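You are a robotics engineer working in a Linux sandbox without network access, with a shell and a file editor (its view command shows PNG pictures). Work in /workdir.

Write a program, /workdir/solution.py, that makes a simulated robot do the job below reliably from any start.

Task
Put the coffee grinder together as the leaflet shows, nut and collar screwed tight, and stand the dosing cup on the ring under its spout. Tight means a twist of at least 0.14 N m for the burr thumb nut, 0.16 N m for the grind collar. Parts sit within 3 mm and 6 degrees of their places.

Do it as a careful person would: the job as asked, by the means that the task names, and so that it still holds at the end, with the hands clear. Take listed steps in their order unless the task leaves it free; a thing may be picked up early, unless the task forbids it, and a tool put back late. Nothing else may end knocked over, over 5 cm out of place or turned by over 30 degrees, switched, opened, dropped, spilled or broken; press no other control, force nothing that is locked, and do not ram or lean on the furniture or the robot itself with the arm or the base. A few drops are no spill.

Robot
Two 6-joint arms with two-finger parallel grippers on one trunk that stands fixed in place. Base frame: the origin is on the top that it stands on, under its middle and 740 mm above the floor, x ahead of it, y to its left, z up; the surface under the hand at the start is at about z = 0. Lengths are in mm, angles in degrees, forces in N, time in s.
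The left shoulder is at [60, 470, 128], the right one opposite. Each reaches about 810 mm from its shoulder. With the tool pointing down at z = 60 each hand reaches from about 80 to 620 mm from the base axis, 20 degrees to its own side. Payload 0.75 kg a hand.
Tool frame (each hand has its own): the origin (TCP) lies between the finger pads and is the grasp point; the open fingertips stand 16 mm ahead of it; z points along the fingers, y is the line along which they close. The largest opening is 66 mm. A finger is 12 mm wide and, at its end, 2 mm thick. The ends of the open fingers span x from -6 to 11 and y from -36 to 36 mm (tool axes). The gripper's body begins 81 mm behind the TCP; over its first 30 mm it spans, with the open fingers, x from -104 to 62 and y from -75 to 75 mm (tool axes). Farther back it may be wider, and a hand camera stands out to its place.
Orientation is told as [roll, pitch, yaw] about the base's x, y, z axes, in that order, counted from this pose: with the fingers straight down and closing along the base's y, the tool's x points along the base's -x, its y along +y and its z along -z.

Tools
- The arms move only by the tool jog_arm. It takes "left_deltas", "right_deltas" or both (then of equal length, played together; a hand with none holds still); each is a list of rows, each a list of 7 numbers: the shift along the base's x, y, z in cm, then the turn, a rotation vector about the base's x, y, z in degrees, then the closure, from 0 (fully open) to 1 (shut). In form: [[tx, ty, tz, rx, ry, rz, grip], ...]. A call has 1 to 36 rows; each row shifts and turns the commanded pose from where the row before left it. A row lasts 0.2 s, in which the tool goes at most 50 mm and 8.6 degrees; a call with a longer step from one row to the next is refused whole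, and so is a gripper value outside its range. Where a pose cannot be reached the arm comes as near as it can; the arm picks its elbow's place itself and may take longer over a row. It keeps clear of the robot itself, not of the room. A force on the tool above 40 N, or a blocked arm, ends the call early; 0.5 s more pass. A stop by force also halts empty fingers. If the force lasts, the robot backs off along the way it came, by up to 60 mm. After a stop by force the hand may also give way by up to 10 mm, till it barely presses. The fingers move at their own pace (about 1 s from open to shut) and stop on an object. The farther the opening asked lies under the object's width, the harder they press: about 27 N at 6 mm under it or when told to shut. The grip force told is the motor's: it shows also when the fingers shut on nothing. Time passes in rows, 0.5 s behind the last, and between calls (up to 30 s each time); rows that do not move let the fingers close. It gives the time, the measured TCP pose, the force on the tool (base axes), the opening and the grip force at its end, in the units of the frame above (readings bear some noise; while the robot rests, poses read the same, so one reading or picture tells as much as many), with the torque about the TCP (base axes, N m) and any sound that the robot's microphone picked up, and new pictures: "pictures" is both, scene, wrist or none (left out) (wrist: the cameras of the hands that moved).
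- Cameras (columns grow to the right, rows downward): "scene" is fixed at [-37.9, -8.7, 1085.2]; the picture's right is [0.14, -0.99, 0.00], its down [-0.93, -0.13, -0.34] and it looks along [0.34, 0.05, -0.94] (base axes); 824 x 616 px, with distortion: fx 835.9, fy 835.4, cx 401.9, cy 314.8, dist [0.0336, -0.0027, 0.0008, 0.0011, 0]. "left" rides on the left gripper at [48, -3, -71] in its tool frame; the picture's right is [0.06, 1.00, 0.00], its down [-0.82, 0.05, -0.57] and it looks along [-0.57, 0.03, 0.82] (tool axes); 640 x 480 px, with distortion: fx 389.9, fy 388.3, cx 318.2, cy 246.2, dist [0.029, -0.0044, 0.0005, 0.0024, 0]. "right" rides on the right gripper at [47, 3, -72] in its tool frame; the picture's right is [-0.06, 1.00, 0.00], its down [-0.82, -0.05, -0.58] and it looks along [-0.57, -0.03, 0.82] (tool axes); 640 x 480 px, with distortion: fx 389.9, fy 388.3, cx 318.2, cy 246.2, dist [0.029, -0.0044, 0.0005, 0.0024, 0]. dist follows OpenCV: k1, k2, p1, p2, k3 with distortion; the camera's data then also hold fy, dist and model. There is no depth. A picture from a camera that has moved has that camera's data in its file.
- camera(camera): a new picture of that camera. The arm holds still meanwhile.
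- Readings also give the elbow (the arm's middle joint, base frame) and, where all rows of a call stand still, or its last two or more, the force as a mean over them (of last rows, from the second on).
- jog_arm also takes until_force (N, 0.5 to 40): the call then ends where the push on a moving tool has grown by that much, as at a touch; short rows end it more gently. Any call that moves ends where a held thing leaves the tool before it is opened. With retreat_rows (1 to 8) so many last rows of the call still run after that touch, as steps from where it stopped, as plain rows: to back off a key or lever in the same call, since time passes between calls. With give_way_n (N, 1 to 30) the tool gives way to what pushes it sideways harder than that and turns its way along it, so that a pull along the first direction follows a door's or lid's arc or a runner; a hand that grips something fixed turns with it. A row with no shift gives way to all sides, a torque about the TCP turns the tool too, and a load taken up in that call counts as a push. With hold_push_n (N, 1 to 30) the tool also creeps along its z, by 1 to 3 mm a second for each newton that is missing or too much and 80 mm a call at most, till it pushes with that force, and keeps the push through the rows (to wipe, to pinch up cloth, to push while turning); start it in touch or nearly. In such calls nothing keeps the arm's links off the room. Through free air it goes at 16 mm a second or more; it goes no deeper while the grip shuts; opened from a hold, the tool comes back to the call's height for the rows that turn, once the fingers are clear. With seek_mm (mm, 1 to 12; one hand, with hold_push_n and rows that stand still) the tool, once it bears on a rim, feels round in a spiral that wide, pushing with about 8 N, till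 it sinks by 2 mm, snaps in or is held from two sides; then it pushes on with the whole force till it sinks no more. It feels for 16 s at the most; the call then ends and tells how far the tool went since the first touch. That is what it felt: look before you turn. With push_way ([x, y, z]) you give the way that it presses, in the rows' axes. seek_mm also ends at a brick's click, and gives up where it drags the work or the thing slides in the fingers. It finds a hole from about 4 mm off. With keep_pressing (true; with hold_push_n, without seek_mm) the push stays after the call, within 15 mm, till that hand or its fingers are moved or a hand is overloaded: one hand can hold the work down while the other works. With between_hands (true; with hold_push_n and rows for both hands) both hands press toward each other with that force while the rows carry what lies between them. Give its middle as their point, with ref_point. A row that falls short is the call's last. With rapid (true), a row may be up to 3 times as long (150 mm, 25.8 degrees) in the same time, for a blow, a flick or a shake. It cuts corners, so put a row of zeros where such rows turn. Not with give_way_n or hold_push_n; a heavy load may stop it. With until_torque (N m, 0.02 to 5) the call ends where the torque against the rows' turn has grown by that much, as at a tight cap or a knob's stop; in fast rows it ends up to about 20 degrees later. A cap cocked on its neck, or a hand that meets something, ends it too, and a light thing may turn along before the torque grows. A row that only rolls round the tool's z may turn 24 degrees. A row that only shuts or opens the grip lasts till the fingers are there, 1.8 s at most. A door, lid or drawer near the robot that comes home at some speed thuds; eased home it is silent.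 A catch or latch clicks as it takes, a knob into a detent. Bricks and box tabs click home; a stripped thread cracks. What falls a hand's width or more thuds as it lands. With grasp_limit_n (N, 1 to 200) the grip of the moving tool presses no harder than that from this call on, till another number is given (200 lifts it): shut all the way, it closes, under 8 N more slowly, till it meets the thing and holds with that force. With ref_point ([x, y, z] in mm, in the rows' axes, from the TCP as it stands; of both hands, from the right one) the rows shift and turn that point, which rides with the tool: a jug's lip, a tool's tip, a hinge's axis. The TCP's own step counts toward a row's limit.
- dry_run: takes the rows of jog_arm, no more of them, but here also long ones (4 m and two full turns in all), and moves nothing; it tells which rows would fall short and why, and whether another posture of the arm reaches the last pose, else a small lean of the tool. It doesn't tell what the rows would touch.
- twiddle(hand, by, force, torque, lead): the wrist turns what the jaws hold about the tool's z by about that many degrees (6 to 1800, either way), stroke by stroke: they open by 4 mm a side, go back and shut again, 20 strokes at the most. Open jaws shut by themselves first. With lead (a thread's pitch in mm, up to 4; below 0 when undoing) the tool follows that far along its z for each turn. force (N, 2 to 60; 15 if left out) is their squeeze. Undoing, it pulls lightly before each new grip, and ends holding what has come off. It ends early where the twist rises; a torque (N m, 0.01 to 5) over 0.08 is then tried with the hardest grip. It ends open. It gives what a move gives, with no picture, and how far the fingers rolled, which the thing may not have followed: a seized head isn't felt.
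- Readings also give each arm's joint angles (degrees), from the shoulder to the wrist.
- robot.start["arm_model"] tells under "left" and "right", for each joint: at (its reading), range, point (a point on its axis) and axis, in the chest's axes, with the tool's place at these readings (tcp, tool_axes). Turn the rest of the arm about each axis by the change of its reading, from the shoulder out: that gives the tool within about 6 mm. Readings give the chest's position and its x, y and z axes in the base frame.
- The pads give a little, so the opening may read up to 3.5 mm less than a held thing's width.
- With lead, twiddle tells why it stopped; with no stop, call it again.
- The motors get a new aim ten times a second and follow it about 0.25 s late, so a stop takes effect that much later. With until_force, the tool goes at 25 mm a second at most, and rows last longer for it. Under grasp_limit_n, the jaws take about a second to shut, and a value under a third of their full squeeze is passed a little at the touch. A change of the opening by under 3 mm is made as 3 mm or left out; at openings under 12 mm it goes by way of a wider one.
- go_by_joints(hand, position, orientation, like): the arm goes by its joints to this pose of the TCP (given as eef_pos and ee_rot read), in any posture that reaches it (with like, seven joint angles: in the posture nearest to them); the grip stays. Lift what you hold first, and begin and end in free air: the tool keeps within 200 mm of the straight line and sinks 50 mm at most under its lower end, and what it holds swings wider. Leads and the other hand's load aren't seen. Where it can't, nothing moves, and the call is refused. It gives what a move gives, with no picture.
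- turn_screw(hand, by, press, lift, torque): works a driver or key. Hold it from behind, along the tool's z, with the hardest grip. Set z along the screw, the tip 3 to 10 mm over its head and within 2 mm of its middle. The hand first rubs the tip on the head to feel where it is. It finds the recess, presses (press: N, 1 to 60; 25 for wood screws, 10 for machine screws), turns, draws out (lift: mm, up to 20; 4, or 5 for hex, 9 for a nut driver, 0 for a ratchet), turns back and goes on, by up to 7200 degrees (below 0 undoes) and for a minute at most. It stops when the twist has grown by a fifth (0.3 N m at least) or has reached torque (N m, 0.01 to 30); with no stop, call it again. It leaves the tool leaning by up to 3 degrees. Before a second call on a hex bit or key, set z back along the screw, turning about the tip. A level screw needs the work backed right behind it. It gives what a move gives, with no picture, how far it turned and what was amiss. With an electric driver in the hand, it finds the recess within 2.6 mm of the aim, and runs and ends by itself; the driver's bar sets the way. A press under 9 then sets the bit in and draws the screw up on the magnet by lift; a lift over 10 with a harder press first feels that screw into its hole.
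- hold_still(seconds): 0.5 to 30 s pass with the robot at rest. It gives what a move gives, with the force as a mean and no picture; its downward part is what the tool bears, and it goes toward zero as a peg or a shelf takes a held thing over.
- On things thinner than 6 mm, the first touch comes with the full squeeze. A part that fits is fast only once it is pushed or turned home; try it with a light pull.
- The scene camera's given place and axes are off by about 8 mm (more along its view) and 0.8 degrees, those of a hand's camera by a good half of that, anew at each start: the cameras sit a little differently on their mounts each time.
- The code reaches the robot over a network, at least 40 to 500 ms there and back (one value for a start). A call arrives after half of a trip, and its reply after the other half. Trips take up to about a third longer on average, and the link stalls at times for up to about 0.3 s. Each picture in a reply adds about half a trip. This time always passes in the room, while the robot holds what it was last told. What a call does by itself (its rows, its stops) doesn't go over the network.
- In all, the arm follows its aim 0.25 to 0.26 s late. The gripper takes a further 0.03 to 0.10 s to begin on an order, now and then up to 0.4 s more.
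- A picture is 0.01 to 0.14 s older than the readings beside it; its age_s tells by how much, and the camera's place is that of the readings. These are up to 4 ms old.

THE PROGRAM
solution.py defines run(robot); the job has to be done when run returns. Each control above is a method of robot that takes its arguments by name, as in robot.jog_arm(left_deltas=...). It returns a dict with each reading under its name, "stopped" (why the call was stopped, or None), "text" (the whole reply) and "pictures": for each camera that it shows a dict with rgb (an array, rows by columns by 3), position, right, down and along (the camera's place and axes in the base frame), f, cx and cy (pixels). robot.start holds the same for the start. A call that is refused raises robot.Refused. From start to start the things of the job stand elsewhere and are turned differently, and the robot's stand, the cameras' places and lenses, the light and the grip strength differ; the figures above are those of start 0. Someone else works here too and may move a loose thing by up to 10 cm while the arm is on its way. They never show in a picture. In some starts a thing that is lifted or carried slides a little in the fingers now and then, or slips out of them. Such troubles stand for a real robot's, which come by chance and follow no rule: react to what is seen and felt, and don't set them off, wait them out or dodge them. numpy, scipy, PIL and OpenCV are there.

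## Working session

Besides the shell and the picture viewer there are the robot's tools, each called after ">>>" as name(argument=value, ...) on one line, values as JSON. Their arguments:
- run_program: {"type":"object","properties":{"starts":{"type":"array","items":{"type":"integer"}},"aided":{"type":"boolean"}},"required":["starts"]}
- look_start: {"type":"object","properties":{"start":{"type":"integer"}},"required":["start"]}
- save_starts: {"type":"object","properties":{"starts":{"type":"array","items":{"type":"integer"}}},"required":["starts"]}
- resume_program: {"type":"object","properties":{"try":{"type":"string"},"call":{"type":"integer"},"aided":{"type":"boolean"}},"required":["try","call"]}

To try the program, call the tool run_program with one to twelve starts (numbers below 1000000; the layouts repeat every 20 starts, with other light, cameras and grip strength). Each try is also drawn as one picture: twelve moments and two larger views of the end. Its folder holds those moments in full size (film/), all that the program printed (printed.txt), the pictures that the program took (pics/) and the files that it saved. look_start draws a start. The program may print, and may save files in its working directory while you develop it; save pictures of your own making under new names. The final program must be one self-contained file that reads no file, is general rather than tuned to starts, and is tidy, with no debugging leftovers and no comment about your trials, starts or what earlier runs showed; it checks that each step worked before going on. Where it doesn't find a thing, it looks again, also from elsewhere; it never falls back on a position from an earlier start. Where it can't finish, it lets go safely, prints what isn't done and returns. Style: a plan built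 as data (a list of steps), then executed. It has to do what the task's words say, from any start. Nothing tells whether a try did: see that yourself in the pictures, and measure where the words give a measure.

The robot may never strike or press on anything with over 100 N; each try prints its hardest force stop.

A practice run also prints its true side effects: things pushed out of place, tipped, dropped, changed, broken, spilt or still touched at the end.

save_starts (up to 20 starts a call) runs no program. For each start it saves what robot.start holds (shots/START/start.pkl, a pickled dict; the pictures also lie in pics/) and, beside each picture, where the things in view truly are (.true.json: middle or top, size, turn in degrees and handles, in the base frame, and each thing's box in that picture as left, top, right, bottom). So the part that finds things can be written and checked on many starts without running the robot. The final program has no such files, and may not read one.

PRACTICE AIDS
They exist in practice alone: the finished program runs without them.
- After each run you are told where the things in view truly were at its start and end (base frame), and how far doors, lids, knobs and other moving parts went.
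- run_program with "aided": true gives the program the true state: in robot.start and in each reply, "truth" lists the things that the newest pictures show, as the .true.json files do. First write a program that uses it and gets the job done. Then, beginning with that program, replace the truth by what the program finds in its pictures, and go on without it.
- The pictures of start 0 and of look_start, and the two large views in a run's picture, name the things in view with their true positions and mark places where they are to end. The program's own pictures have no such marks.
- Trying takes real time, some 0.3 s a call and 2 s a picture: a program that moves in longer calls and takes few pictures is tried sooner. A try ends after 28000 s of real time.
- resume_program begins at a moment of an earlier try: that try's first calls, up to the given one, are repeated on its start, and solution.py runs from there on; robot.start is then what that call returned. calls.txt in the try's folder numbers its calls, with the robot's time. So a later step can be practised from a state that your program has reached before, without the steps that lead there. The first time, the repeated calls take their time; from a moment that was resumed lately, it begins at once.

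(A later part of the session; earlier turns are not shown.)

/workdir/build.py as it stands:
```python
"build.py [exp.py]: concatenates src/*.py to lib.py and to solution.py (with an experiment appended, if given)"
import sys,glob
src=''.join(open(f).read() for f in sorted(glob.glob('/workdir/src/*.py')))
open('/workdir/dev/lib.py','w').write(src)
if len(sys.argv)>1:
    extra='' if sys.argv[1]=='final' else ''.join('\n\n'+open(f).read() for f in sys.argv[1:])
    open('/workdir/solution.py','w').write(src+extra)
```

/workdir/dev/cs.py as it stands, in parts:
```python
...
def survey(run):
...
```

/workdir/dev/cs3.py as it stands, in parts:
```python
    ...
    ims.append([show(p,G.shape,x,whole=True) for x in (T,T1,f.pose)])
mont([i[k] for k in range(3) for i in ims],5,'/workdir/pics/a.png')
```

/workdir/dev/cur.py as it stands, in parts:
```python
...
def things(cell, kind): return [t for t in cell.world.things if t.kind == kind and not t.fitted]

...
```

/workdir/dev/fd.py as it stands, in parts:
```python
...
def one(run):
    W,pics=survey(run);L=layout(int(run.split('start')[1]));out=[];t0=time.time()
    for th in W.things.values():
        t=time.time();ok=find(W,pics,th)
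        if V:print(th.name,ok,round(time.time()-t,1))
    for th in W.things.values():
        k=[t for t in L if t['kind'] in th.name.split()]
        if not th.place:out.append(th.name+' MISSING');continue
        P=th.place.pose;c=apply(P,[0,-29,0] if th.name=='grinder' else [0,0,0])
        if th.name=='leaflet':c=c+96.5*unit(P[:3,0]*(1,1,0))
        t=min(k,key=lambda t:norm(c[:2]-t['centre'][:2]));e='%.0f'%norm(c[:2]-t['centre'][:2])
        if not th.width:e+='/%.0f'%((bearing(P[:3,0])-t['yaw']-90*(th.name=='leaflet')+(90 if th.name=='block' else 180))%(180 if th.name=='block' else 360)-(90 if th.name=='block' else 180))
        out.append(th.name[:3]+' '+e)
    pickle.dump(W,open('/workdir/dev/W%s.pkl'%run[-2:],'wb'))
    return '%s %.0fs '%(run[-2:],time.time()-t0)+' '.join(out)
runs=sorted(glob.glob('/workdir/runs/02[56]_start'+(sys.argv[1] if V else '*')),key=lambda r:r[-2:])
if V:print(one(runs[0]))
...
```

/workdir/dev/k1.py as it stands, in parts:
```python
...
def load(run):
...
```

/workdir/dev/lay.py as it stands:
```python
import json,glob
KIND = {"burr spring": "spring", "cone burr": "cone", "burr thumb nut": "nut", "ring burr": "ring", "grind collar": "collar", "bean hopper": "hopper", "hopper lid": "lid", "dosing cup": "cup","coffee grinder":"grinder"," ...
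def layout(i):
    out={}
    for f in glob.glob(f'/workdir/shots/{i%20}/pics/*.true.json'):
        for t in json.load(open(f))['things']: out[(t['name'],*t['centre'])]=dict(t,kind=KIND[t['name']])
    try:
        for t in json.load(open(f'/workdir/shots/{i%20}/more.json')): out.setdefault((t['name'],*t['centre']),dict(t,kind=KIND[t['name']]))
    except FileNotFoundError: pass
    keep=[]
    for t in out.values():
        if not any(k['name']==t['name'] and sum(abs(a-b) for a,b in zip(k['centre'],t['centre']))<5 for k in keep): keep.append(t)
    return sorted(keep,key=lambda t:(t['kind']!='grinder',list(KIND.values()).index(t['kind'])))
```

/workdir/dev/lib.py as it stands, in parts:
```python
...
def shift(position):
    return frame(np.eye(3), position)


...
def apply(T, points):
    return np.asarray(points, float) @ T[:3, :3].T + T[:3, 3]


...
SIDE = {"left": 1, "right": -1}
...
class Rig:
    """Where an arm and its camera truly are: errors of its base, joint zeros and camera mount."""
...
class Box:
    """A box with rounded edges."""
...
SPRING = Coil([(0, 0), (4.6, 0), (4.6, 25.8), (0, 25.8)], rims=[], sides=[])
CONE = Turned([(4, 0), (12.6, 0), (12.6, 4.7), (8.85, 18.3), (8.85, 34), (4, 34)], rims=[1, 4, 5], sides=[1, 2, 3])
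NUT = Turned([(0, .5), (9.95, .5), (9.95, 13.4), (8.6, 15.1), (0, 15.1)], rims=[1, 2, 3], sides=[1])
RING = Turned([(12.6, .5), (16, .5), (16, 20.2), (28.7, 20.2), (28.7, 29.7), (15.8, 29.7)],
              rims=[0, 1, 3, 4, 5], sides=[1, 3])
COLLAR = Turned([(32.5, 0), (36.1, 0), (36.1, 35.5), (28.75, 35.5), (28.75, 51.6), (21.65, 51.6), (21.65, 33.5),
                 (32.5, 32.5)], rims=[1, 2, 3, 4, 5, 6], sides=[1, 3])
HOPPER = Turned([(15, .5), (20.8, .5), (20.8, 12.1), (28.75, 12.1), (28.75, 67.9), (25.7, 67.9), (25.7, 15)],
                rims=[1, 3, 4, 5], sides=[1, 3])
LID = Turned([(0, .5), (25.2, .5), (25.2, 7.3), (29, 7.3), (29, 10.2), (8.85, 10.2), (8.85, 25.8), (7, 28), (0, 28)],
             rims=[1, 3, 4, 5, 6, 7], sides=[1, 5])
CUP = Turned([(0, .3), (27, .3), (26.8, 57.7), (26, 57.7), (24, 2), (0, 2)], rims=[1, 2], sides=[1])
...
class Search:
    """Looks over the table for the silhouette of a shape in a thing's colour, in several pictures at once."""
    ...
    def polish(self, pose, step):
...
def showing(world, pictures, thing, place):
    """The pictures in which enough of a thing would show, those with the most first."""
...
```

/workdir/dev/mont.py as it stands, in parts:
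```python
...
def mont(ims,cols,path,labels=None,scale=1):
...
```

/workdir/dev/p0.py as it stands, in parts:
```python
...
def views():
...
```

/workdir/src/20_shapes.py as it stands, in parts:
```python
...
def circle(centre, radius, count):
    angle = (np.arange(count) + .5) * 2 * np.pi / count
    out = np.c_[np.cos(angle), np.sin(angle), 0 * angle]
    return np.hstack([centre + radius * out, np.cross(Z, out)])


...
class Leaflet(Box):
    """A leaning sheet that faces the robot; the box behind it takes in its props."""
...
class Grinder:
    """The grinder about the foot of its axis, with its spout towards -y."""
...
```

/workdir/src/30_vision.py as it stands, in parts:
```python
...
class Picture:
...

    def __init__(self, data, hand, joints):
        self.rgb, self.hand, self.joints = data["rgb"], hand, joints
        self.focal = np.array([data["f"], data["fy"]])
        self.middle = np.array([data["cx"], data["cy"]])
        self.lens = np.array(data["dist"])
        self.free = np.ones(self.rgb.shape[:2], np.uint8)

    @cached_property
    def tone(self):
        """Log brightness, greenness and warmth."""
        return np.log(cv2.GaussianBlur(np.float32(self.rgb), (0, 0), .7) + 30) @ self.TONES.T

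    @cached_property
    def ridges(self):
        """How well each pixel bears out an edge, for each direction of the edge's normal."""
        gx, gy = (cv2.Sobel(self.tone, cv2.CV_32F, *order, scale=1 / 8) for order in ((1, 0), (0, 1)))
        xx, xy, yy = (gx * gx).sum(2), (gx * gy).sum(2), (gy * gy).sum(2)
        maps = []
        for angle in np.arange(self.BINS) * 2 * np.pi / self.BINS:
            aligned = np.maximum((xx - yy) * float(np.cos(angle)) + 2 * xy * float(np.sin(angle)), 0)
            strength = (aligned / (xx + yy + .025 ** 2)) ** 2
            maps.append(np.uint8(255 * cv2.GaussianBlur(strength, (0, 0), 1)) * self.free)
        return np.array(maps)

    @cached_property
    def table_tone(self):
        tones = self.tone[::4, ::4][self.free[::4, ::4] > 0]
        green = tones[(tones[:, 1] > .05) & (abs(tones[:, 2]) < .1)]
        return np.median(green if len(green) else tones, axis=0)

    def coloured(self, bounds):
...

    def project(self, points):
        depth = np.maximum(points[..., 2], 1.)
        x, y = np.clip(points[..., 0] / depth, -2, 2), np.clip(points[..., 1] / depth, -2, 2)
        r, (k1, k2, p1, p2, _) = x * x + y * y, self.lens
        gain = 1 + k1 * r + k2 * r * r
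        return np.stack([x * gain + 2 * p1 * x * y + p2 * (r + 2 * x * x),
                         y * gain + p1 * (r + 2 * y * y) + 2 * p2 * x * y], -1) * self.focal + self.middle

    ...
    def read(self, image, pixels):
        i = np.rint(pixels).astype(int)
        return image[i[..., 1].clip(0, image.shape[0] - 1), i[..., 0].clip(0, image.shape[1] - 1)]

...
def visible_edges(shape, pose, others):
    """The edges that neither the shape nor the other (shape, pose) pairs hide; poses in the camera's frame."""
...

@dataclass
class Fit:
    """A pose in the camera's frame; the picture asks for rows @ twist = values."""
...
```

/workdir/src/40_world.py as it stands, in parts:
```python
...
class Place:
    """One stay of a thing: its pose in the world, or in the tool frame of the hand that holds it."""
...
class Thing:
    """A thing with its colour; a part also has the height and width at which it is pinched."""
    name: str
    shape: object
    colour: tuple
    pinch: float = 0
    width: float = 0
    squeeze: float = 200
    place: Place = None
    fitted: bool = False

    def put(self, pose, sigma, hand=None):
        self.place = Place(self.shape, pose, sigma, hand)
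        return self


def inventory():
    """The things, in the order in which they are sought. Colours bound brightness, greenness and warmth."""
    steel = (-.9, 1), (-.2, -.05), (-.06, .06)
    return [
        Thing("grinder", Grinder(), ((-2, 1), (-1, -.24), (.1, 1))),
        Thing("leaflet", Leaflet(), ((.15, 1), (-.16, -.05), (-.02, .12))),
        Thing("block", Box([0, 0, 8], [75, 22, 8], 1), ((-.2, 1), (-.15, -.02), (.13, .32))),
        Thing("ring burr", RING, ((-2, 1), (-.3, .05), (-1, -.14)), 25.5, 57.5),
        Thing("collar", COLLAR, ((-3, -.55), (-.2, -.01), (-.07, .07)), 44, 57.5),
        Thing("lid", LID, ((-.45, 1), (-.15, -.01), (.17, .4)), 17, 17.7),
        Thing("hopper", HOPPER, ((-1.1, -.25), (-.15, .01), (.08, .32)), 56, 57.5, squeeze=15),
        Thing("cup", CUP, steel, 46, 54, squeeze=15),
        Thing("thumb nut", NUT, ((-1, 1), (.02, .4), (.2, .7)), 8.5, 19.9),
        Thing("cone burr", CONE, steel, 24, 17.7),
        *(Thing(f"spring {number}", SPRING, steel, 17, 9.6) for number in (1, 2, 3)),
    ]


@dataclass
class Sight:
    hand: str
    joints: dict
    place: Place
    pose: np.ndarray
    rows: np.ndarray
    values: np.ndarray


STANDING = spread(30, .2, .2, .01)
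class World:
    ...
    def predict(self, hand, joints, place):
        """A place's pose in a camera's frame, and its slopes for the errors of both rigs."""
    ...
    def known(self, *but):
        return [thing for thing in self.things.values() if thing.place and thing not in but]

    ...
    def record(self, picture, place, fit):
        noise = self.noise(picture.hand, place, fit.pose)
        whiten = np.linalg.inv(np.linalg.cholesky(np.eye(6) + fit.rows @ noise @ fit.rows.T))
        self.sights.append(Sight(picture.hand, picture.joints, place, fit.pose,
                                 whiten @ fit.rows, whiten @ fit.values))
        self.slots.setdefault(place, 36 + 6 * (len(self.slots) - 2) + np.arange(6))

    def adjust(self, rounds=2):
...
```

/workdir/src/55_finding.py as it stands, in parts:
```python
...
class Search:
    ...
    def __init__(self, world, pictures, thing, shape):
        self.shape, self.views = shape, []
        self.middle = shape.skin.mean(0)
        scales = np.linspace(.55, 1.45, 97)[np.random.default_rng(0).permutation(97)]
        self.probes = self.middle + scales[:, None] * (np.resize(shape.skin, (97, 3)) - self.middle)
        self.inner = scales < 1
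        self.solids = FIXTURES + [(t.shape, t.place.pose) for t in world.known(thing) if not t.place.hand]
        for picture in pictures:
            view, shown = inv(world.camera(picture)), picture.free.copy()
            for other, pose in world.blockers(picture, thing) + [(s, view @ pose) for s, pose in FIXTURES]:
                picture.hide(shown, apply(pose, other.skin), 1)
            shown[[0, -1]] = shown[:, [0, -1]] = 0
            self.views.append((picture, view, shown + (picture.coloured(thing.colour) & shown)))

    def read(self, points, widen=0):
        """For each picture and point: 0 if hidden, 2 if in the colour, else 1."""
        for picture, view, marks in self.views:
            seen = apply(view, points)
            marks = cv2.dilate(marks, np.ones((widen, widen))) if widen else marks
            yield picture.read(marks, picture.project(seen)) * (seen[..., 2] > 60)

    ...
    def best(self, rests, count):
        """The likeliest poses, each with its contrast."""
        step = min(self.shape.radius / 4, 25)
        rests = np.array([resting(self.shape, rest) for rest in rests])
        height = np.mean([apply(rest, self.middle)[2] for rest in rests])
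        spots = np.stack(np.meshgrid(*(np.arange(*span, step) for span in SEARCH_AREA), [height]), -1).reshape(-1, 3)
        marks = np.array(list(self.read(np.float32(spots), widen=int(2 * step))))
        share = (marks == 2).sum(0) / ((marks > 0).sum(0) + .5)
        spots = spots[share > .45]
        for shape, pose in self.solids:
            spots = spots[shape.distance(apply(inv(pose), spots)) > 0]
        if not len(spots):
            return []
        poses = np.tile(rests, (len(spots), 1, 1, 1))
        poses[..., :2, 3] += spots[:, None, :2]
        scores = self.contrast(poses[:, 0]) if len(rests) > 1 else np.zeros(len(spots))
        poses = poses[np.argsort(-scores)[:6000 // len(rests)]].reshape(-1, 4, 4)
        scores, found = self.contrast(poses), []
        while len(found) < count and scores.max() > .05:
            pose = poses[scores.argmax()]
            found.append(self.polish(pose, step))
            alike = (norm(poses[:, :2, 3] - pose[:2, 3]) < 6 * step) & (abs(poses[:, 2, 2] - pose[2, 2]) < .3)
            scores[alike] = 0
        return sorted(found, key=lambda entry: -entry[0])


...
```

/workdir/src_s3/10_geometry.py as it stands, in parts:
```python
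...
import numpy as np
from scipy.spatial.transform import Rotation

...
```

```bash
cd /workdir; python3 - <<'E'
p='src/40_world.py';s=open(p).read()
s=s.replace('''        self.slots.setdefault(place, 36 + 6 * (len(self.slots) - 2) + np.arange(6))
''','''        if place not in self.slots:
            self.slots[place] = len(self.covariance) + np.arange(6)
            self.covariance = block_diag(self.covariance, np.diag(place.sigma ** 2))
''')
open(p,'w').write(s)
p='src/10_geometry.py';s=open(p).read()
s=s.replace("from scipy.spatial","from scipy.linalg import block_diag\nfrom scipy.spatial")
open(p,'w').write(s)
E
python3 build.py; cd dev; export OMP_NUM_THREADS=1; python3 fd.py 36 | tail -42; python3 fd.py
```

```text
     block 0.4 [594.89 -50.02   0.  ]
block True 0.2
     ring burr 0.44 [390.32 357.71  -0.5 ] [0.77 0.75 0.82 0.82 0.78]
ring burr True 0.5
     collar 0.55 [ 392.58 -287.73    0.  ] [0.75 0.75 0.72 0.77 0.74]
collar True 0.6
     lid 0.65 [630.4  -82.35  -0.5 ] [0.78 0.72 0.77 0.72 0.71]
lid True 0.3
     hopper 0.37 [ 117.07 -275.02   -0.5 ] [0.73 0.66 0.68 0.82 0.66]
hopper True 0.4
     cup 0.34 [ 415.52 -153.99   -0.3 ] [0.67 0.63 0.75 0.59 0.72]
     cup 0.24 [530.31 181.68  -0.3 ] [0.23]
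     cup 0.24 [594.32 168.05  -0.3 ] [0.26 0.01 0.19]
     cup 0.15 [397.25 207.06  -0.3 ] [0.47 0.3  0.44 0.29 0.29]
     cup 0.1 [ 245.32 -116.75   -0.3 ] [0.13 0.13 0.16 0.23 0.15]
cup True 0.8
     thumb nut 0.54 [450.28  11.8   -0.5 ] [0.8  0.8  0.82 0.77 0.82]
thumb nut True 0.4
     cone burr 0.34 [388.91 194.31   0.  ] [0.42 0.34 0.4  0.45 0.42]
     cone burr 0.3 [622.21 165.74   0.  ] []
     cone burr 0.29 [490.75 106.76   0.  ] [0.25 0.26 0.27 0.41 0.36]
     cone burr 0.29 [397.64 -92.95   0.  ] [0.28 0.35 0.29 0.36 0.32]
     cone burr 0.26 [564.55 171.82   0.  ] []
cone burr False 0.5
     spring 1 0.58 [490.49 112.69   0.  ] [0.64 0.68 0.79 0.77 0.7 ]
     spring 1 0.56 [397.19 -88.3    0.  ] [0.74 0.78 0.69 0.79 0.73]
     spring 1 0.46 [382.47 195.72   0.  ] [0.83 0.63 0.88 0.85 0.69]
     spring 1 0.3 [633.95 162.67   0.  ] []
     spring 1 0.23 [607.59 166.61   0.  ] []
spring 1 True 0.6
     spring 2 0.58 [489.47 112.17   0.  ] [0.64 0.63 0.76 0.78 0.71]
     spring 2 0.46 [382.2  195.72   0.  ] [0.84 0.6  0.88 0.85 0.7 ]
     spring 2 0.32 [633.95 163.19   0.  ] []
     spring 2 0.24 [602.9  166.89   0.  ] []
     spring 2 0.23 [570.44 170.55   0.  ] []
spring 2 True 0.6
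     spring 3 0.47 [381.68 195.99   0.  ] [0.84 0.63 0.87 0.85 0.71]
     spring 3 0.3 [632.69 163.98   0.  ] []
     spring 3 0.25 [570.78 170.55   0.  ] []
     spring 3 0.24 [603.14 166.89   0.  ] []
spring 3 True 0.5
36 10s gri 5/-0 lea 12/1 blo 4/0 rin 4 col 5 lid 4 hop 6 cup 4 thu 4 cone burr MISSING spr 4 spr 4 spr 3
20 10s gri 1/0 lea 10/0 blo 4/-1 rin 2 col 1 lid 1 hop 0 cup 1 thu 1 cone burr MISSING spr 2 spr 3 spr 2
21 11s gri 5/-0 lea 4/0 blo 2/-1 ring burr MISSING col 5 lid 4 hop 6 cup MISSING thu 4 cone burr MISSING spr 4 spr 3 spr 3
22 10s gri 3/1 lea 7/2 blo 4/-1 rin 4 col 1 lid MISSING hop 1 cup 2 thumb nut MISSING con 4 spr 4 spr 4 spr 3
23 9s gri 3/-1 lea 28/-5 blo 5/0 rin 1 col 5 lid 6 hop 7 cup 2 thu 2 cone burr MISSING spr 5 spr 2 spr 2
24 13s gri 4/-0 lea 5/0 blo 8/-1 rin 4 col 4 lid MISSING hop 3 cup 3 thumb nut MISSING cone burr MISSING spr 343 spring 2 MISSING spring 3 MISSING
25 8s gri 4/0 lea 9/2 blo 5/0 rin 5 col 3 lid 2 hop 3 cup 3 thu 4 cone burr MISSING spr 4 spr 3 spr 3
26 8s gri 3/-0 lea 12/-1 blo 4/1 rin 2 col 4 lid 3 hop 3 cup 4 thu 3 cone burr MISSING spr 4 spr 4 spr 4
27 10s gri 4/0 lea 5/0 blo 6/0 ring burr MISSING col 4 lid 5 hop 5 cup 6 thu 5 con 94 spr 5 spr 6 spr 5
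28 8s gri 5/1 lea 12/3 blo 7/1 rin 6 col 1 lid 1 hop 2 cup 3 thu 2 cone burr MISSING spr 9 spr 6 spr 4
29 9s gri 8/0 lea 13/0 blo 9/-1 rin 9 col 6 lid 5 hop 5 cup MISSING thu 8 cone burr MISSING spr 10 spr 9 spr 192
30 8s gri 6/-0 lea 5/3 blo 9/-1 ring burr MISSING col 7 lid 7 hop 6 cup 7 thu 6 con 6 spr 6 spr 7 spr 7
31 9s gri 3/-0 lea 6/1 blo 2/-1 rin 3 col 6 lid 6 hop 7 cup 4 thumb nut MISSING con 486 spr 4 spr 3 spr 4
32 10s gri 3/1 lea 3/2 blo 4/1 rin 3 col 6 lid 6 hop 3 cup 5 thu 2 cone burr MISSING spr 5 spr 5 spr 5
33 8s gri 5/-0 lea 7/0 blo 3/-1 rin 4 col 4 lid 5 hop 4 cup 4 thu 3 con 3 spr 2 spr 4 spr 3
34 8s gri 6/0 lea 2/2 blo 7/-1 rin 5 col 5 lid 7 hopper MISSING cup MISSING thu 5 con 6 spr 6 spr 6 spr 5
35 12s gri 18/0 lea 44/2 blo 32/-87 rin 17 col 18 lid 18 hop 18 cup 18 thu 17 cone burr MISSING spr 19 spr 19 spr 418
36 9s gri 5/-0 lea 12/1 blo 4/0 rin 4 col 5 lid 4 hop 6 cup 4 thu 4 cone burr MISSING spr 4 spr 4 spr 3
37 8s gri 5/0 lea 10/2 blo 2/0 ring burr MISSING col 5 lid 5 hop 5 cup 4 thu 5 con 4 spr 3 spr 3 spr 3
38 9s gri 4/0 lea 7/2 blo 5/0 rin 4 col 5 lid 4 hop 5 cup 4 thu 5 con 2 spr 4 spr 5 spr 4
39 8s gri 7/0 lea 5/1 blo 4/-1 rin 6 col 6 lid 7 hop 8 cup 7 thu 5 con 6 spr 6 spr 5 spr 5
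```

```bash
cd /workdir/dev; cat > fd2.py <<'E'
from cs import *
ims=[];lab=[]
for a in sys.argv[1:]:
    st,name=a.split(':');run=glob.glob('/workdir/runs/02[56]_start'+st)[0]
    _,pics=survey(run);W=pickle.load(open('W%s.pkl'%st,'rb'));L=layout(int(st));th=[t for t in W.things.values() if name in t.name][0]
    off=apply(W.things['grinder'].place.pose,[0,-29,0])[:2]-L[0]['centre'][:2]
    if name=='spring':
        for t in W.things.values():
            if name in t.name:t.place=None
    S=Search(W,pics,th,th.shape)
    for t in [t for t in L if t['kind']==name]:
        c,pose=S.polish(shift([*(t['centre'][:2]+off),0]),6);m=np.array(list(S.read(apply(pose,S.middle)[None],int(th.shape.radius/2))))[:,0]
        print(a,t['centre'],round(c,2),pose[:2,3],''.join(map(str,m)))
        for p in showing(W,pics,th,Place(th.shape,pose,0))[:3]:
            p,view,marks=S.views[pics.index(p)];u=p.project(apply(view@pose,S.middle));im=p.rgb[...,::-1].copy();mk=np.dstack([marks*120]*3)
            ims.append(np.hstack([cv2.resize(cv2.getRectSubPix(i,(110,110),tuple(u)),(165,165)) for i in (im,mk)]));lab.append(a)
mont(ims,6,'/workdir/pics/a.png',labels=lab)
E
python3 fd2.py 21:ring 21:cup 21:cone 22:lid 22:nut 24:lid 24:nut 24:spring 27:ring 30:ring 34:hopper 34:cup 36:cone 31:nut
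```

```text
21:ring [52.0, 301.0, 15.0] 0.39 [ 47.53 299.96] 121111211120000102
21:cup [130.0, -288.0, 29.0] 0.41 [ 123.73 -289.52] 100002101121211222
21:cone [161.0, 25.0, 17.0] 0.16 [157.01  29.36] 110100201110100202
22:lid [41.0, -290.0, 14.0] 0.53 [  39.43 -291.2 ] 120000101121111222
22:nut [278.0, 465.0, 8.0] 0.54 [271.51 467.82] 221011221000002101
24:lid [115.0, -217.0, 14.0] 0.55 [ 117.07 -215.75] 000012102121111222
24:nut [181.0, 354.0, 8.0] 0.54 [181.69 357.53] 121201021000112001
24:spring [-5.0, 256.0, 13.0] 0.48 [ -2.51 259.11] 021111212000110102
24:spring [61.0, 224.0, 13.0] 0.47 [ 63.07 225.25] 021111222000110002
24:spring [157.0, 210.0, 13.0] 0.45 [159.49 211.73] 120111222100110000
27:ring [255.0, 509.0, 15.0] 0.38 [259.06 507.21] 121011121100002001
30:ring [400.0, 471.0, 15.0] 0.37 [405.35 466.81] 211211101000002101
34:hopper [486.0, -375.0, 34.0] 0.5 [ 487.99 -382.09] 000102111222221101
34:cup [130.0, -211.0, 29.0] 0.39 [ 132.89 -213.11] 100112102121111222
36:cone [243.0, -110.0, 17.0] 0.26 [ 238.2  -110.27] 000111111110112222
31:nut [59.0, 298.0, 8.0] 0.61 [ 58.8  297.07] 121101222110000102
```

View /workdir/pics/a.png

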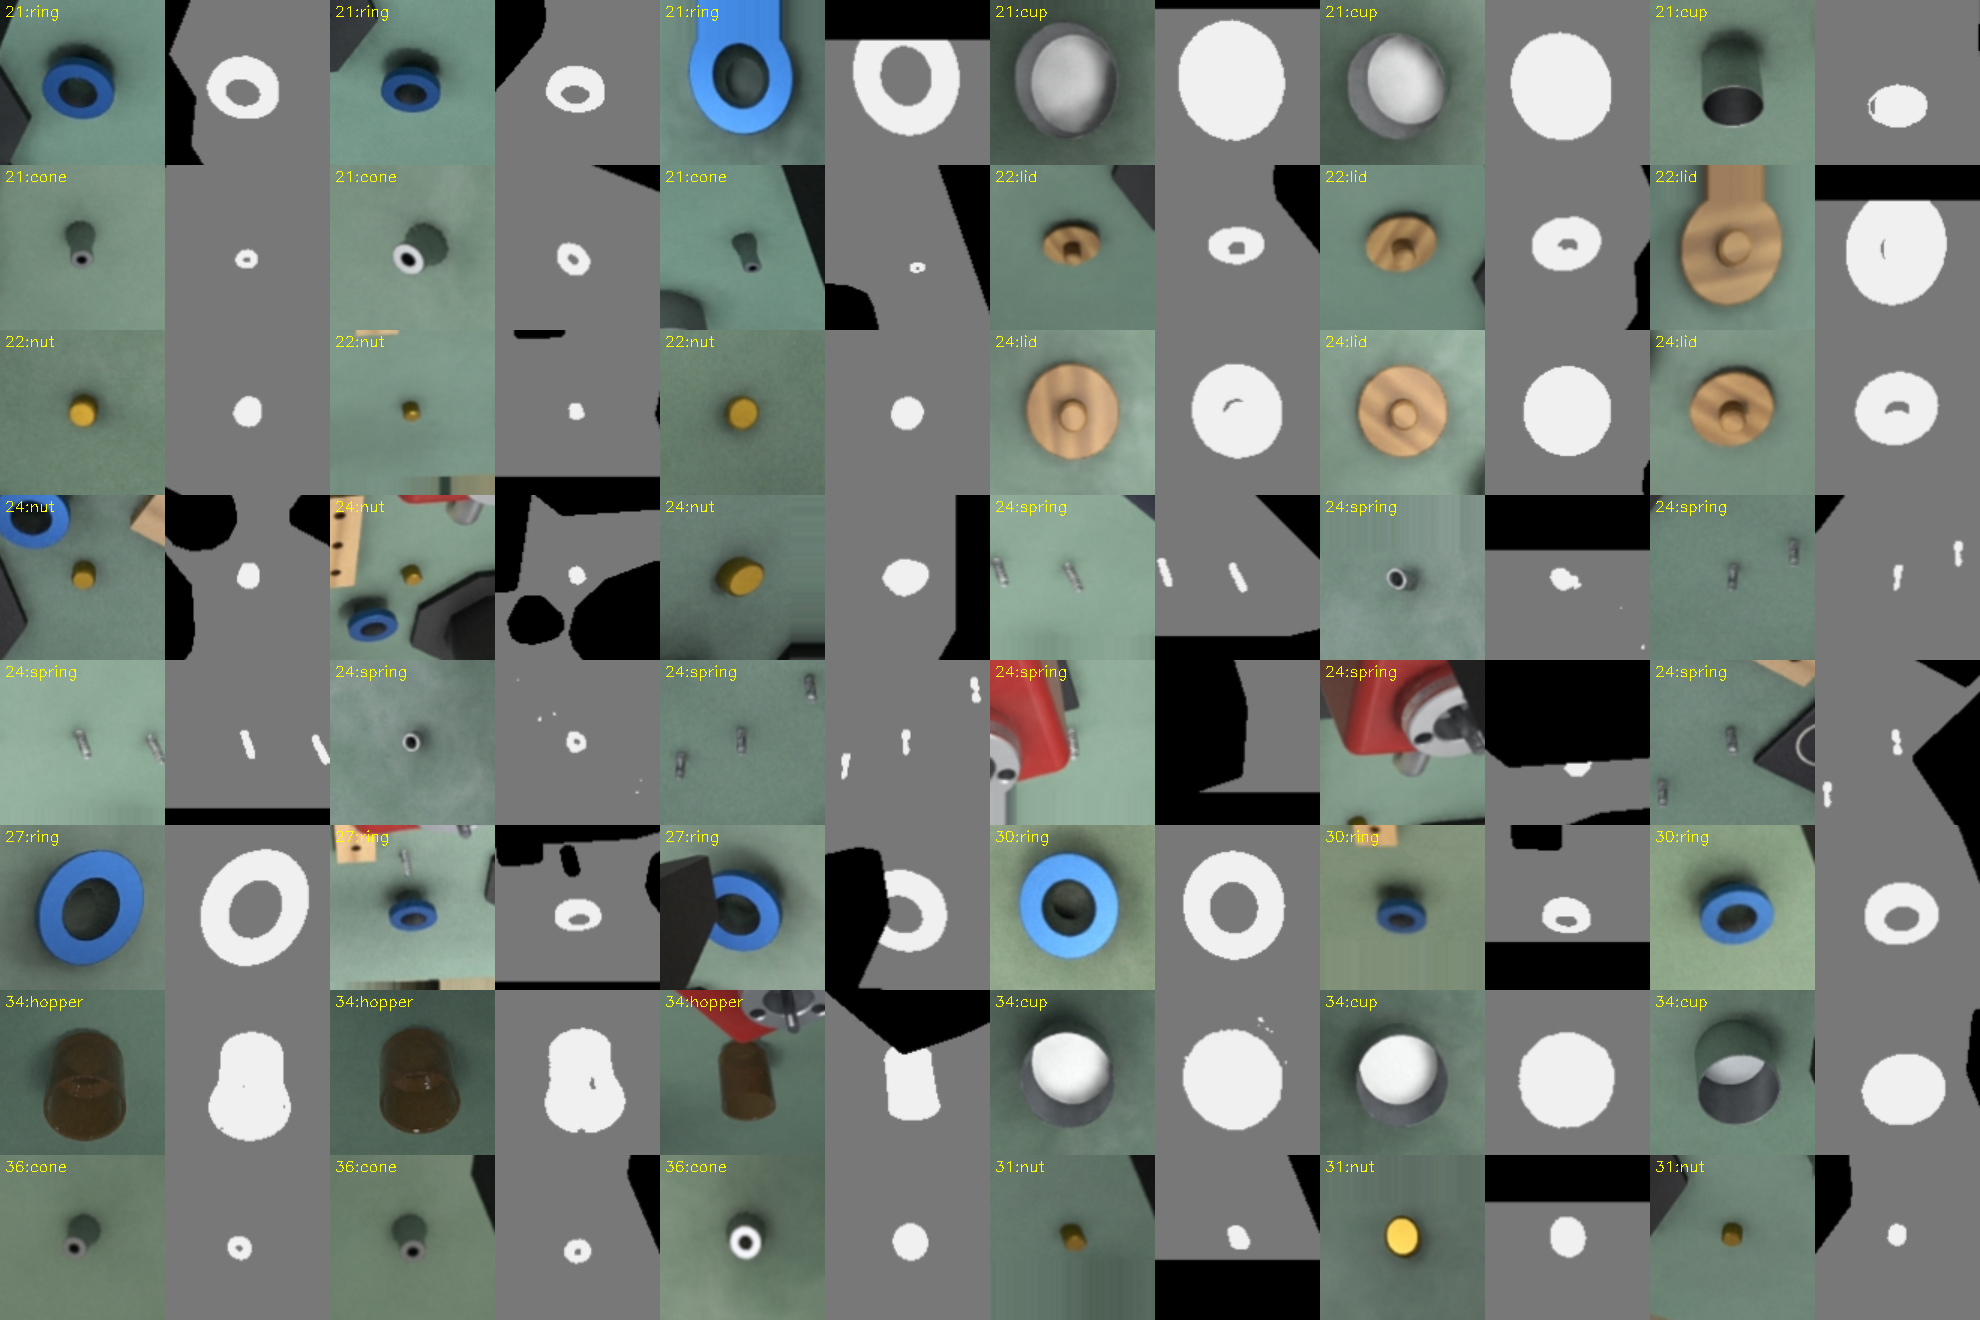

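```bash
cd /workdir; python3 - <<'E'
p='src/30_vision.py';s=open(p).read()
a=s.index('    @cached_property\n    def table_tone');b=s.index('    def project')
s=s[:a]+'''    @cached_property
    def table_tone(self):
        """The tones that the bare table would have, on a coarse grid."""
        tones = self.tone[4::8, 4::8]
        green = (tones[..., 1] > .06) & (abs(tones[..., 2]) < .1) & (self.free[4::8, 4::8] > 0)
        usual = np.median(tones[green] if green.any() else tones.reshape(-1, 3), axis=0)
        weight = np.float32(np.dstack([green & (abs(tones[..., 0] - usual[0]) < .4)] * 3))
        total, share = (cv2.GaussianBlur(image, (0, 0), 4) for image in (tones * weight, weight))
        return (total + .02 * usual) / (share + .02)

    def coloured(self, colours):
        """The pixels whose tones, counted from the table's, lie within the bounds of one of the colours."""
        tone = self.tone - cv2.resize(self.table_tone, self.free.shape[::-1])
        return np.max([cv2.inRange(tone, *np.float64(bounds).T.copy()) for bounds in colours], axis=0) & self.free

'''+s[b:]
open(p,'w').write(s)
p='src/40_world.py';s=open(p).read()
a=s.index('def inventory');b=s.index('@dataclass\nclass Sight')
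s=s[:a]+'''def inventory():
    """The things, in the order in which they are sought. A colour bounds brightness, greenness and warmth."""
    red = (-2, 1), (-1, -.24), (.1, 1)
    white = (.15, 1), (-.16, -.05), (-.02, .12)
    pine = (-.2, 1), (-.15, -.02), (.13, .32)
    blue = (-2, 1), (-.3, .05), (-1, -.14)
    black = (-3, -.55), (-.2, -.01), (-.07, .07)
    oak = (-.6, 1), (-.15, -.01), (.17, .4)
    amber = (-1.1, -.25), (-.15, .01), (.08, .32)
    brass = (-1, 1), (.02, .4), (.2, .7)
    steel = (-.9, 1), (-.2, -.05), (-.06, .06)
    dim = (-2, -.22), (-.2, .04), (-.06, .06)
    return [
        Thing("grinder", Grinder(), [red]),
        Thing("leaflet", Leaflet(), [white]),
        Thing("spring block", Box([0, 0, 8], [75, 22, 8], 1), [pine]),
        Thing("ring burr", RING, [blue], pinch=25.5, width=57.5),
        Thing("collar", COLLAR, [black], pinch=44, width=57.5),
        Thing("lid", LID, [oak], pinch=17, width=17.7),
        Thing("hopper", HOPPER, [amber], pinch=56, width=57.5, squeeze=15),
        Thing("cup", CUP, [steel], pinch=46, width=54, squeeze=15),
        Thing("thumb nut", NUT, [brass], pinch=8.5, width=19.9),
        Thing("cone burr", CONE, [steel, dim], pinch=24, width=17.7),
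        *(Thing(f"spring {number}", SPRING, [steel], pinch=17, width=9.6) for number in (1, 2, 3)),
    ]


'''+s[b:]
s=s.replace("    colour: tuple","    colours: list").replace("with its colour;","with its colours;")
open(p,'w').write(s)
p='src/55_finding.py';s=open(p).read()
s=s.replace("marks = cv2.dilate(marks, np.ones((widen, widen))) if widen else marks","marks = cv2.dilate(marks, np.ones((widen, widen))) * (marks > 0) if widen else marks")
s=s.replace("thing.colour)","thing.colours)").replace("share > .45","share > .4")
open(p,'w').write(s)
E
python3 build.py; cd dev; sed -i "s/k=\[t for t in L if t\['kind'\] in th.name.split()\]/k=[t for t in L if t['kind']==KD(th)]/" fd.py; cat >> lay.py <<'E'
def KD(th): return 'block' if 'block' in th.name else 'nut' if 'nut' in th.name else th.name.split()[0]
E
sed -i "s/th.name=='block'/KD(th)=='block'/g; s/th.name\[:3\]/KD(th)[:3]/" fd.py; export OMP_NUM_THREADS=1; python3 fd.py
```

```text
20 12s gri 1/0 lea 5/0 blo 56/88 rin 1 col 2 lid 2 hop 1 cup 2 nut 1 con 1 spr 1 spr 2 spr 2
21 12s gri 3/-0 lea 5/0 blo 3/0 rin 3 col 3 lid 3 hop 4 cup 4 nut 2 con 3 spr 1 spr 2 spring 3 MISSING
22 12s gri 5/1 lea 7/2 blo 5/0 rin 5 col 1 lid 4 hop 3 cup 4 nut 7 con 5 spr 3 spring 2 MISSING spring 3 MISSING
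23 10s gri 4/-1 lea 8/1 blo 3/-1 rin 1 col 4 lid 6 hop 6 cup 3 nut 2 con 2 spr 4 spr 2 spr 2
24 12s gri 8/-0 lea 5/0 blo 78/-86 rin 7 col 7 lid 6 hop 6 cup 6 nut 7 con 7 spring 1 MISSING spring 2 MISSING spring 3 MISSING
25 9s gri 5/0 lea 9/2 blo 5/0 rin 6 col 4 lid 3 hop 4 cup 4 nut 5 con 6 spr 5 spr 4 spr 4
26 10s gri 3/-0 lea 5/2 blo 4/1 rin 3 col 3 lid 2 hop 2 cup 3 nut 3 con 3 spr 4 spr 5 spr 4
27 12s gri 7/1 lea 7/0 blo 6/0 rin 1 col 11 lid 11 hop 13 cup 10 nut 5 con 7 spr 10 spr 643 spr 645
28 11s gri 7/1 lea 14/3 blo 7/1 rin 8 col 2 lid 2 hop 3 cup 4 nut 3 con 4 spr 7 spr 8 spr 5
29 12s gri 8/-0 lea 11/1 blo 77/87 rin 8 col 6 lid 4 hop 4 cup 5 nut 8 con 10 spr 9 spr 8 spr 10
30 9s gri 7/-0 lea 7/3 blo 8/-1 rin 7 col 8 lid 8 hop 7 cup 9 nut 7 con 6 spr 8 spr 8 spr 8
31 10s gri 3/0 lea 5/2 blo 1/-2 rin 3 col 1 lid 1 hop 1 cup 2 nut 4 con 3 spr 4 spr 1 spr 3
32 10s gri 2/1 lea 3/2 blo 6/1 rin 2 col 5 lid 5 hop 3 cup 4 nut 2 con 2 spr 4 spr 80 spring 3 MISSING
33 8s gri 4/-0 lea 11/-1 blo 4/-1 rin 3 col 3 lid 4 hop 3 cup 4 nut 3 con 3 spr 2 spr 3 spr 4
34 10s gri 6/0 lea 3/1 blo 8/-1 rin 5 col 5 lid 6 hop 6 cup 5 nut 5 con 6 spr 6 spr 5 spr 6
35 13s gri 20/-0 lea 44/2 blo 492/33 rin 17 col 20 lid 20 hop 19 cup 18 nut 18 con 18 spr 19 spr 19 spr 18
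36 9s gri 5/-0 lea 12/1 blo 4/0 rin 4 col 5 lid 3 hop 6 cup 4 nut 3 con 4 spr 4 spr 3 spr 2
37 9s gri 5/-0 lea 10/3 blo 2/0 rin 4 col 5 lid 5 hop 4 cup 340 nut 4 con 3 spr 3 spr 3 spr 4
38 11s gri 3/1 lea 2/1 blo 4/2 rin 2 col 5 lid 5 hop 5 cup 4 nut 4 con 1 spr 3 spr 3 spr 4
39 10s gri 8/0 lea 11/3 blo 2/-1 rin 6 col 6 lid 7 hop 8 cup 8 nut 6 con 7 spr 6 spr 7 spr 5
```

```bash
cd /workdir/dev; export OMP_NUM_THREADS=1; python3 fd.py 24 | grep -E "spring|block" | head -16; python3 fd.py 27 | grep -E "spring 2"; python3 fd.py 37 | grep cup;  python3 fd.py 35 | grep -E "leaf|block"; cat > fd3.py <<'E'
from cs import *
st=sys.argv[1];run=glob.glob('/workdir/runs/02[56]_start'+st)[0]
_,pics=survey(run);W=pickle.load(open('W%s.pkl'%st,'rb'));ims=[]
for h in SIDE:print(W.rigs[h].errors/Rig.SIGMA)
for p in pics:
    im=p.rgb[...,::-1].copy()
    for th in W.known():
        T=W.predict(p.hand,p.joints,th.place)[0];P=apply(T,th.shape.skin if th.name=='leaflet' else visible_edges(th.shape,T,[])[:,:3])
        for u in p.project(P[P[:,2]>20]):cv2.circle(im,tuple(np.rint(u).astype(int).tolist()),1+3*(th.name=='leaflet'),(255,0,255),-1)
    ims.append(im[::-1,::-1].copy())
mont(ims,6,'/workdir/pics/a.png',scale=.52)
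E
python3 fd3.py 35
```

```text
     spring block 0.5 [322.84 332.02   0.  ]
     spring block 0.39 [ 102.26 -167.87    0.  ]
     spring block 0.33 [241.33 190.59   0.  ]
spring block True 0.2
     spring 1 0.32 [ 471.49 -594.69    0.  ] [0.56 0.38]
     spring 1 0.32 [ 180.12 -596.92    0.  ] []
     spring 1 0.28 [ 491.52 -596.58    0.  ] [0.1  0.37]
     spring 1 0.26 [ 524.73 -595.55    0.  ] [0.1  0.19]
     spring 1 0.24 [635.32 -99.6    0.  ] [0.21 0.14 0.19 0.12]
spring 1 False 0.9
     spring 2 0.32 [ 471.49 -594.69    0.  ] [0.56 0.38]
     spring 2 0.32 [ 180.12 -596.92    0.  ] []
     spring 2 0.28 [ 491.52 -596.58    0.  ] [0.1  0.37]
     spring 2 0.26 [ 524.73 -595.55    0.  ] [0.1  0.19]
     spring 2 0.24 [635.32 -99.6    0.  ] [0.21 0.14 0.19 0.12]
spring 2 False 1.0
     spring 2 0.27 [ 125.16 -592.88    0.  ] [0.63]
     spring 2 0.24 [ 686.17 -240.25    0.  ] [0.31 0.15 0.22 0.4  0.24]
     spring 2 0.24 [ 685.66 -175.09    0.  ] [0.17 0.16 0.25 0.16]
     spring 2 0.24 [ 686.17 -134.11    0.  ] [0.14 0.13 0.32 0.2 ]
     spring 2 0.24 [ 487.58 -552.07    0.  ] [0.49 0.7 ]
spring 2 True 1.0
     cup 0.31 [633.84 158.17  -0.3 ] []
     cup 0.23 [ 601.24 -172.76   -0.3 ] [0.76 0.69 0.76 0.75 0.74]
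     cup 0.21 [ 140.41 -576.29   -0.3 ] [0.31]
     cup 0.18 [690.83 161.33  -0.3 ] [0.86]
     cup 0.13 [ 186.34 -593.09   -0.3 ] [0.03]
cup True 0.3
37 9s gri 5/-0 lea 10/3 blo 2/0 rin 4 col 5 lid 5 hop 4 cup 340 nut 4 con 3 spr 3 spr 3 spr 4
     leaflet 0.54 [439.8  296.88   0.  ]
     leaflet 0.41 [457.96 148.04   0.  ]
     leaflet 0.39 [593.44 251.94   0.  ]
     leaflet 0.39 [511.11 428.48   0.  ]
     leaflet 0.32 [587.48  16.22   0.  ]
leaflet True 0.5
     spring block 0.65 [ 189.67 -260.19    0.  ]
     spring block 0.62 [429.89 157.2    0.  ]
spring block True 0.2
[-5.01  1.69  1.34  0.2   0.12  0.8   1.07 -0.2  -0.05 -1.49 -0.87  4.17 -0.04 -1.23 -0.25  0.25  0.12 -0.15]
[-3.36 -0.08  1.67  0.73 -0.03 -0.42 -0.56  0.13  0.97  0.47 -0.01  3.   -0.06 -1.83 -0.68 -0.02 -0.24  0.48]
```

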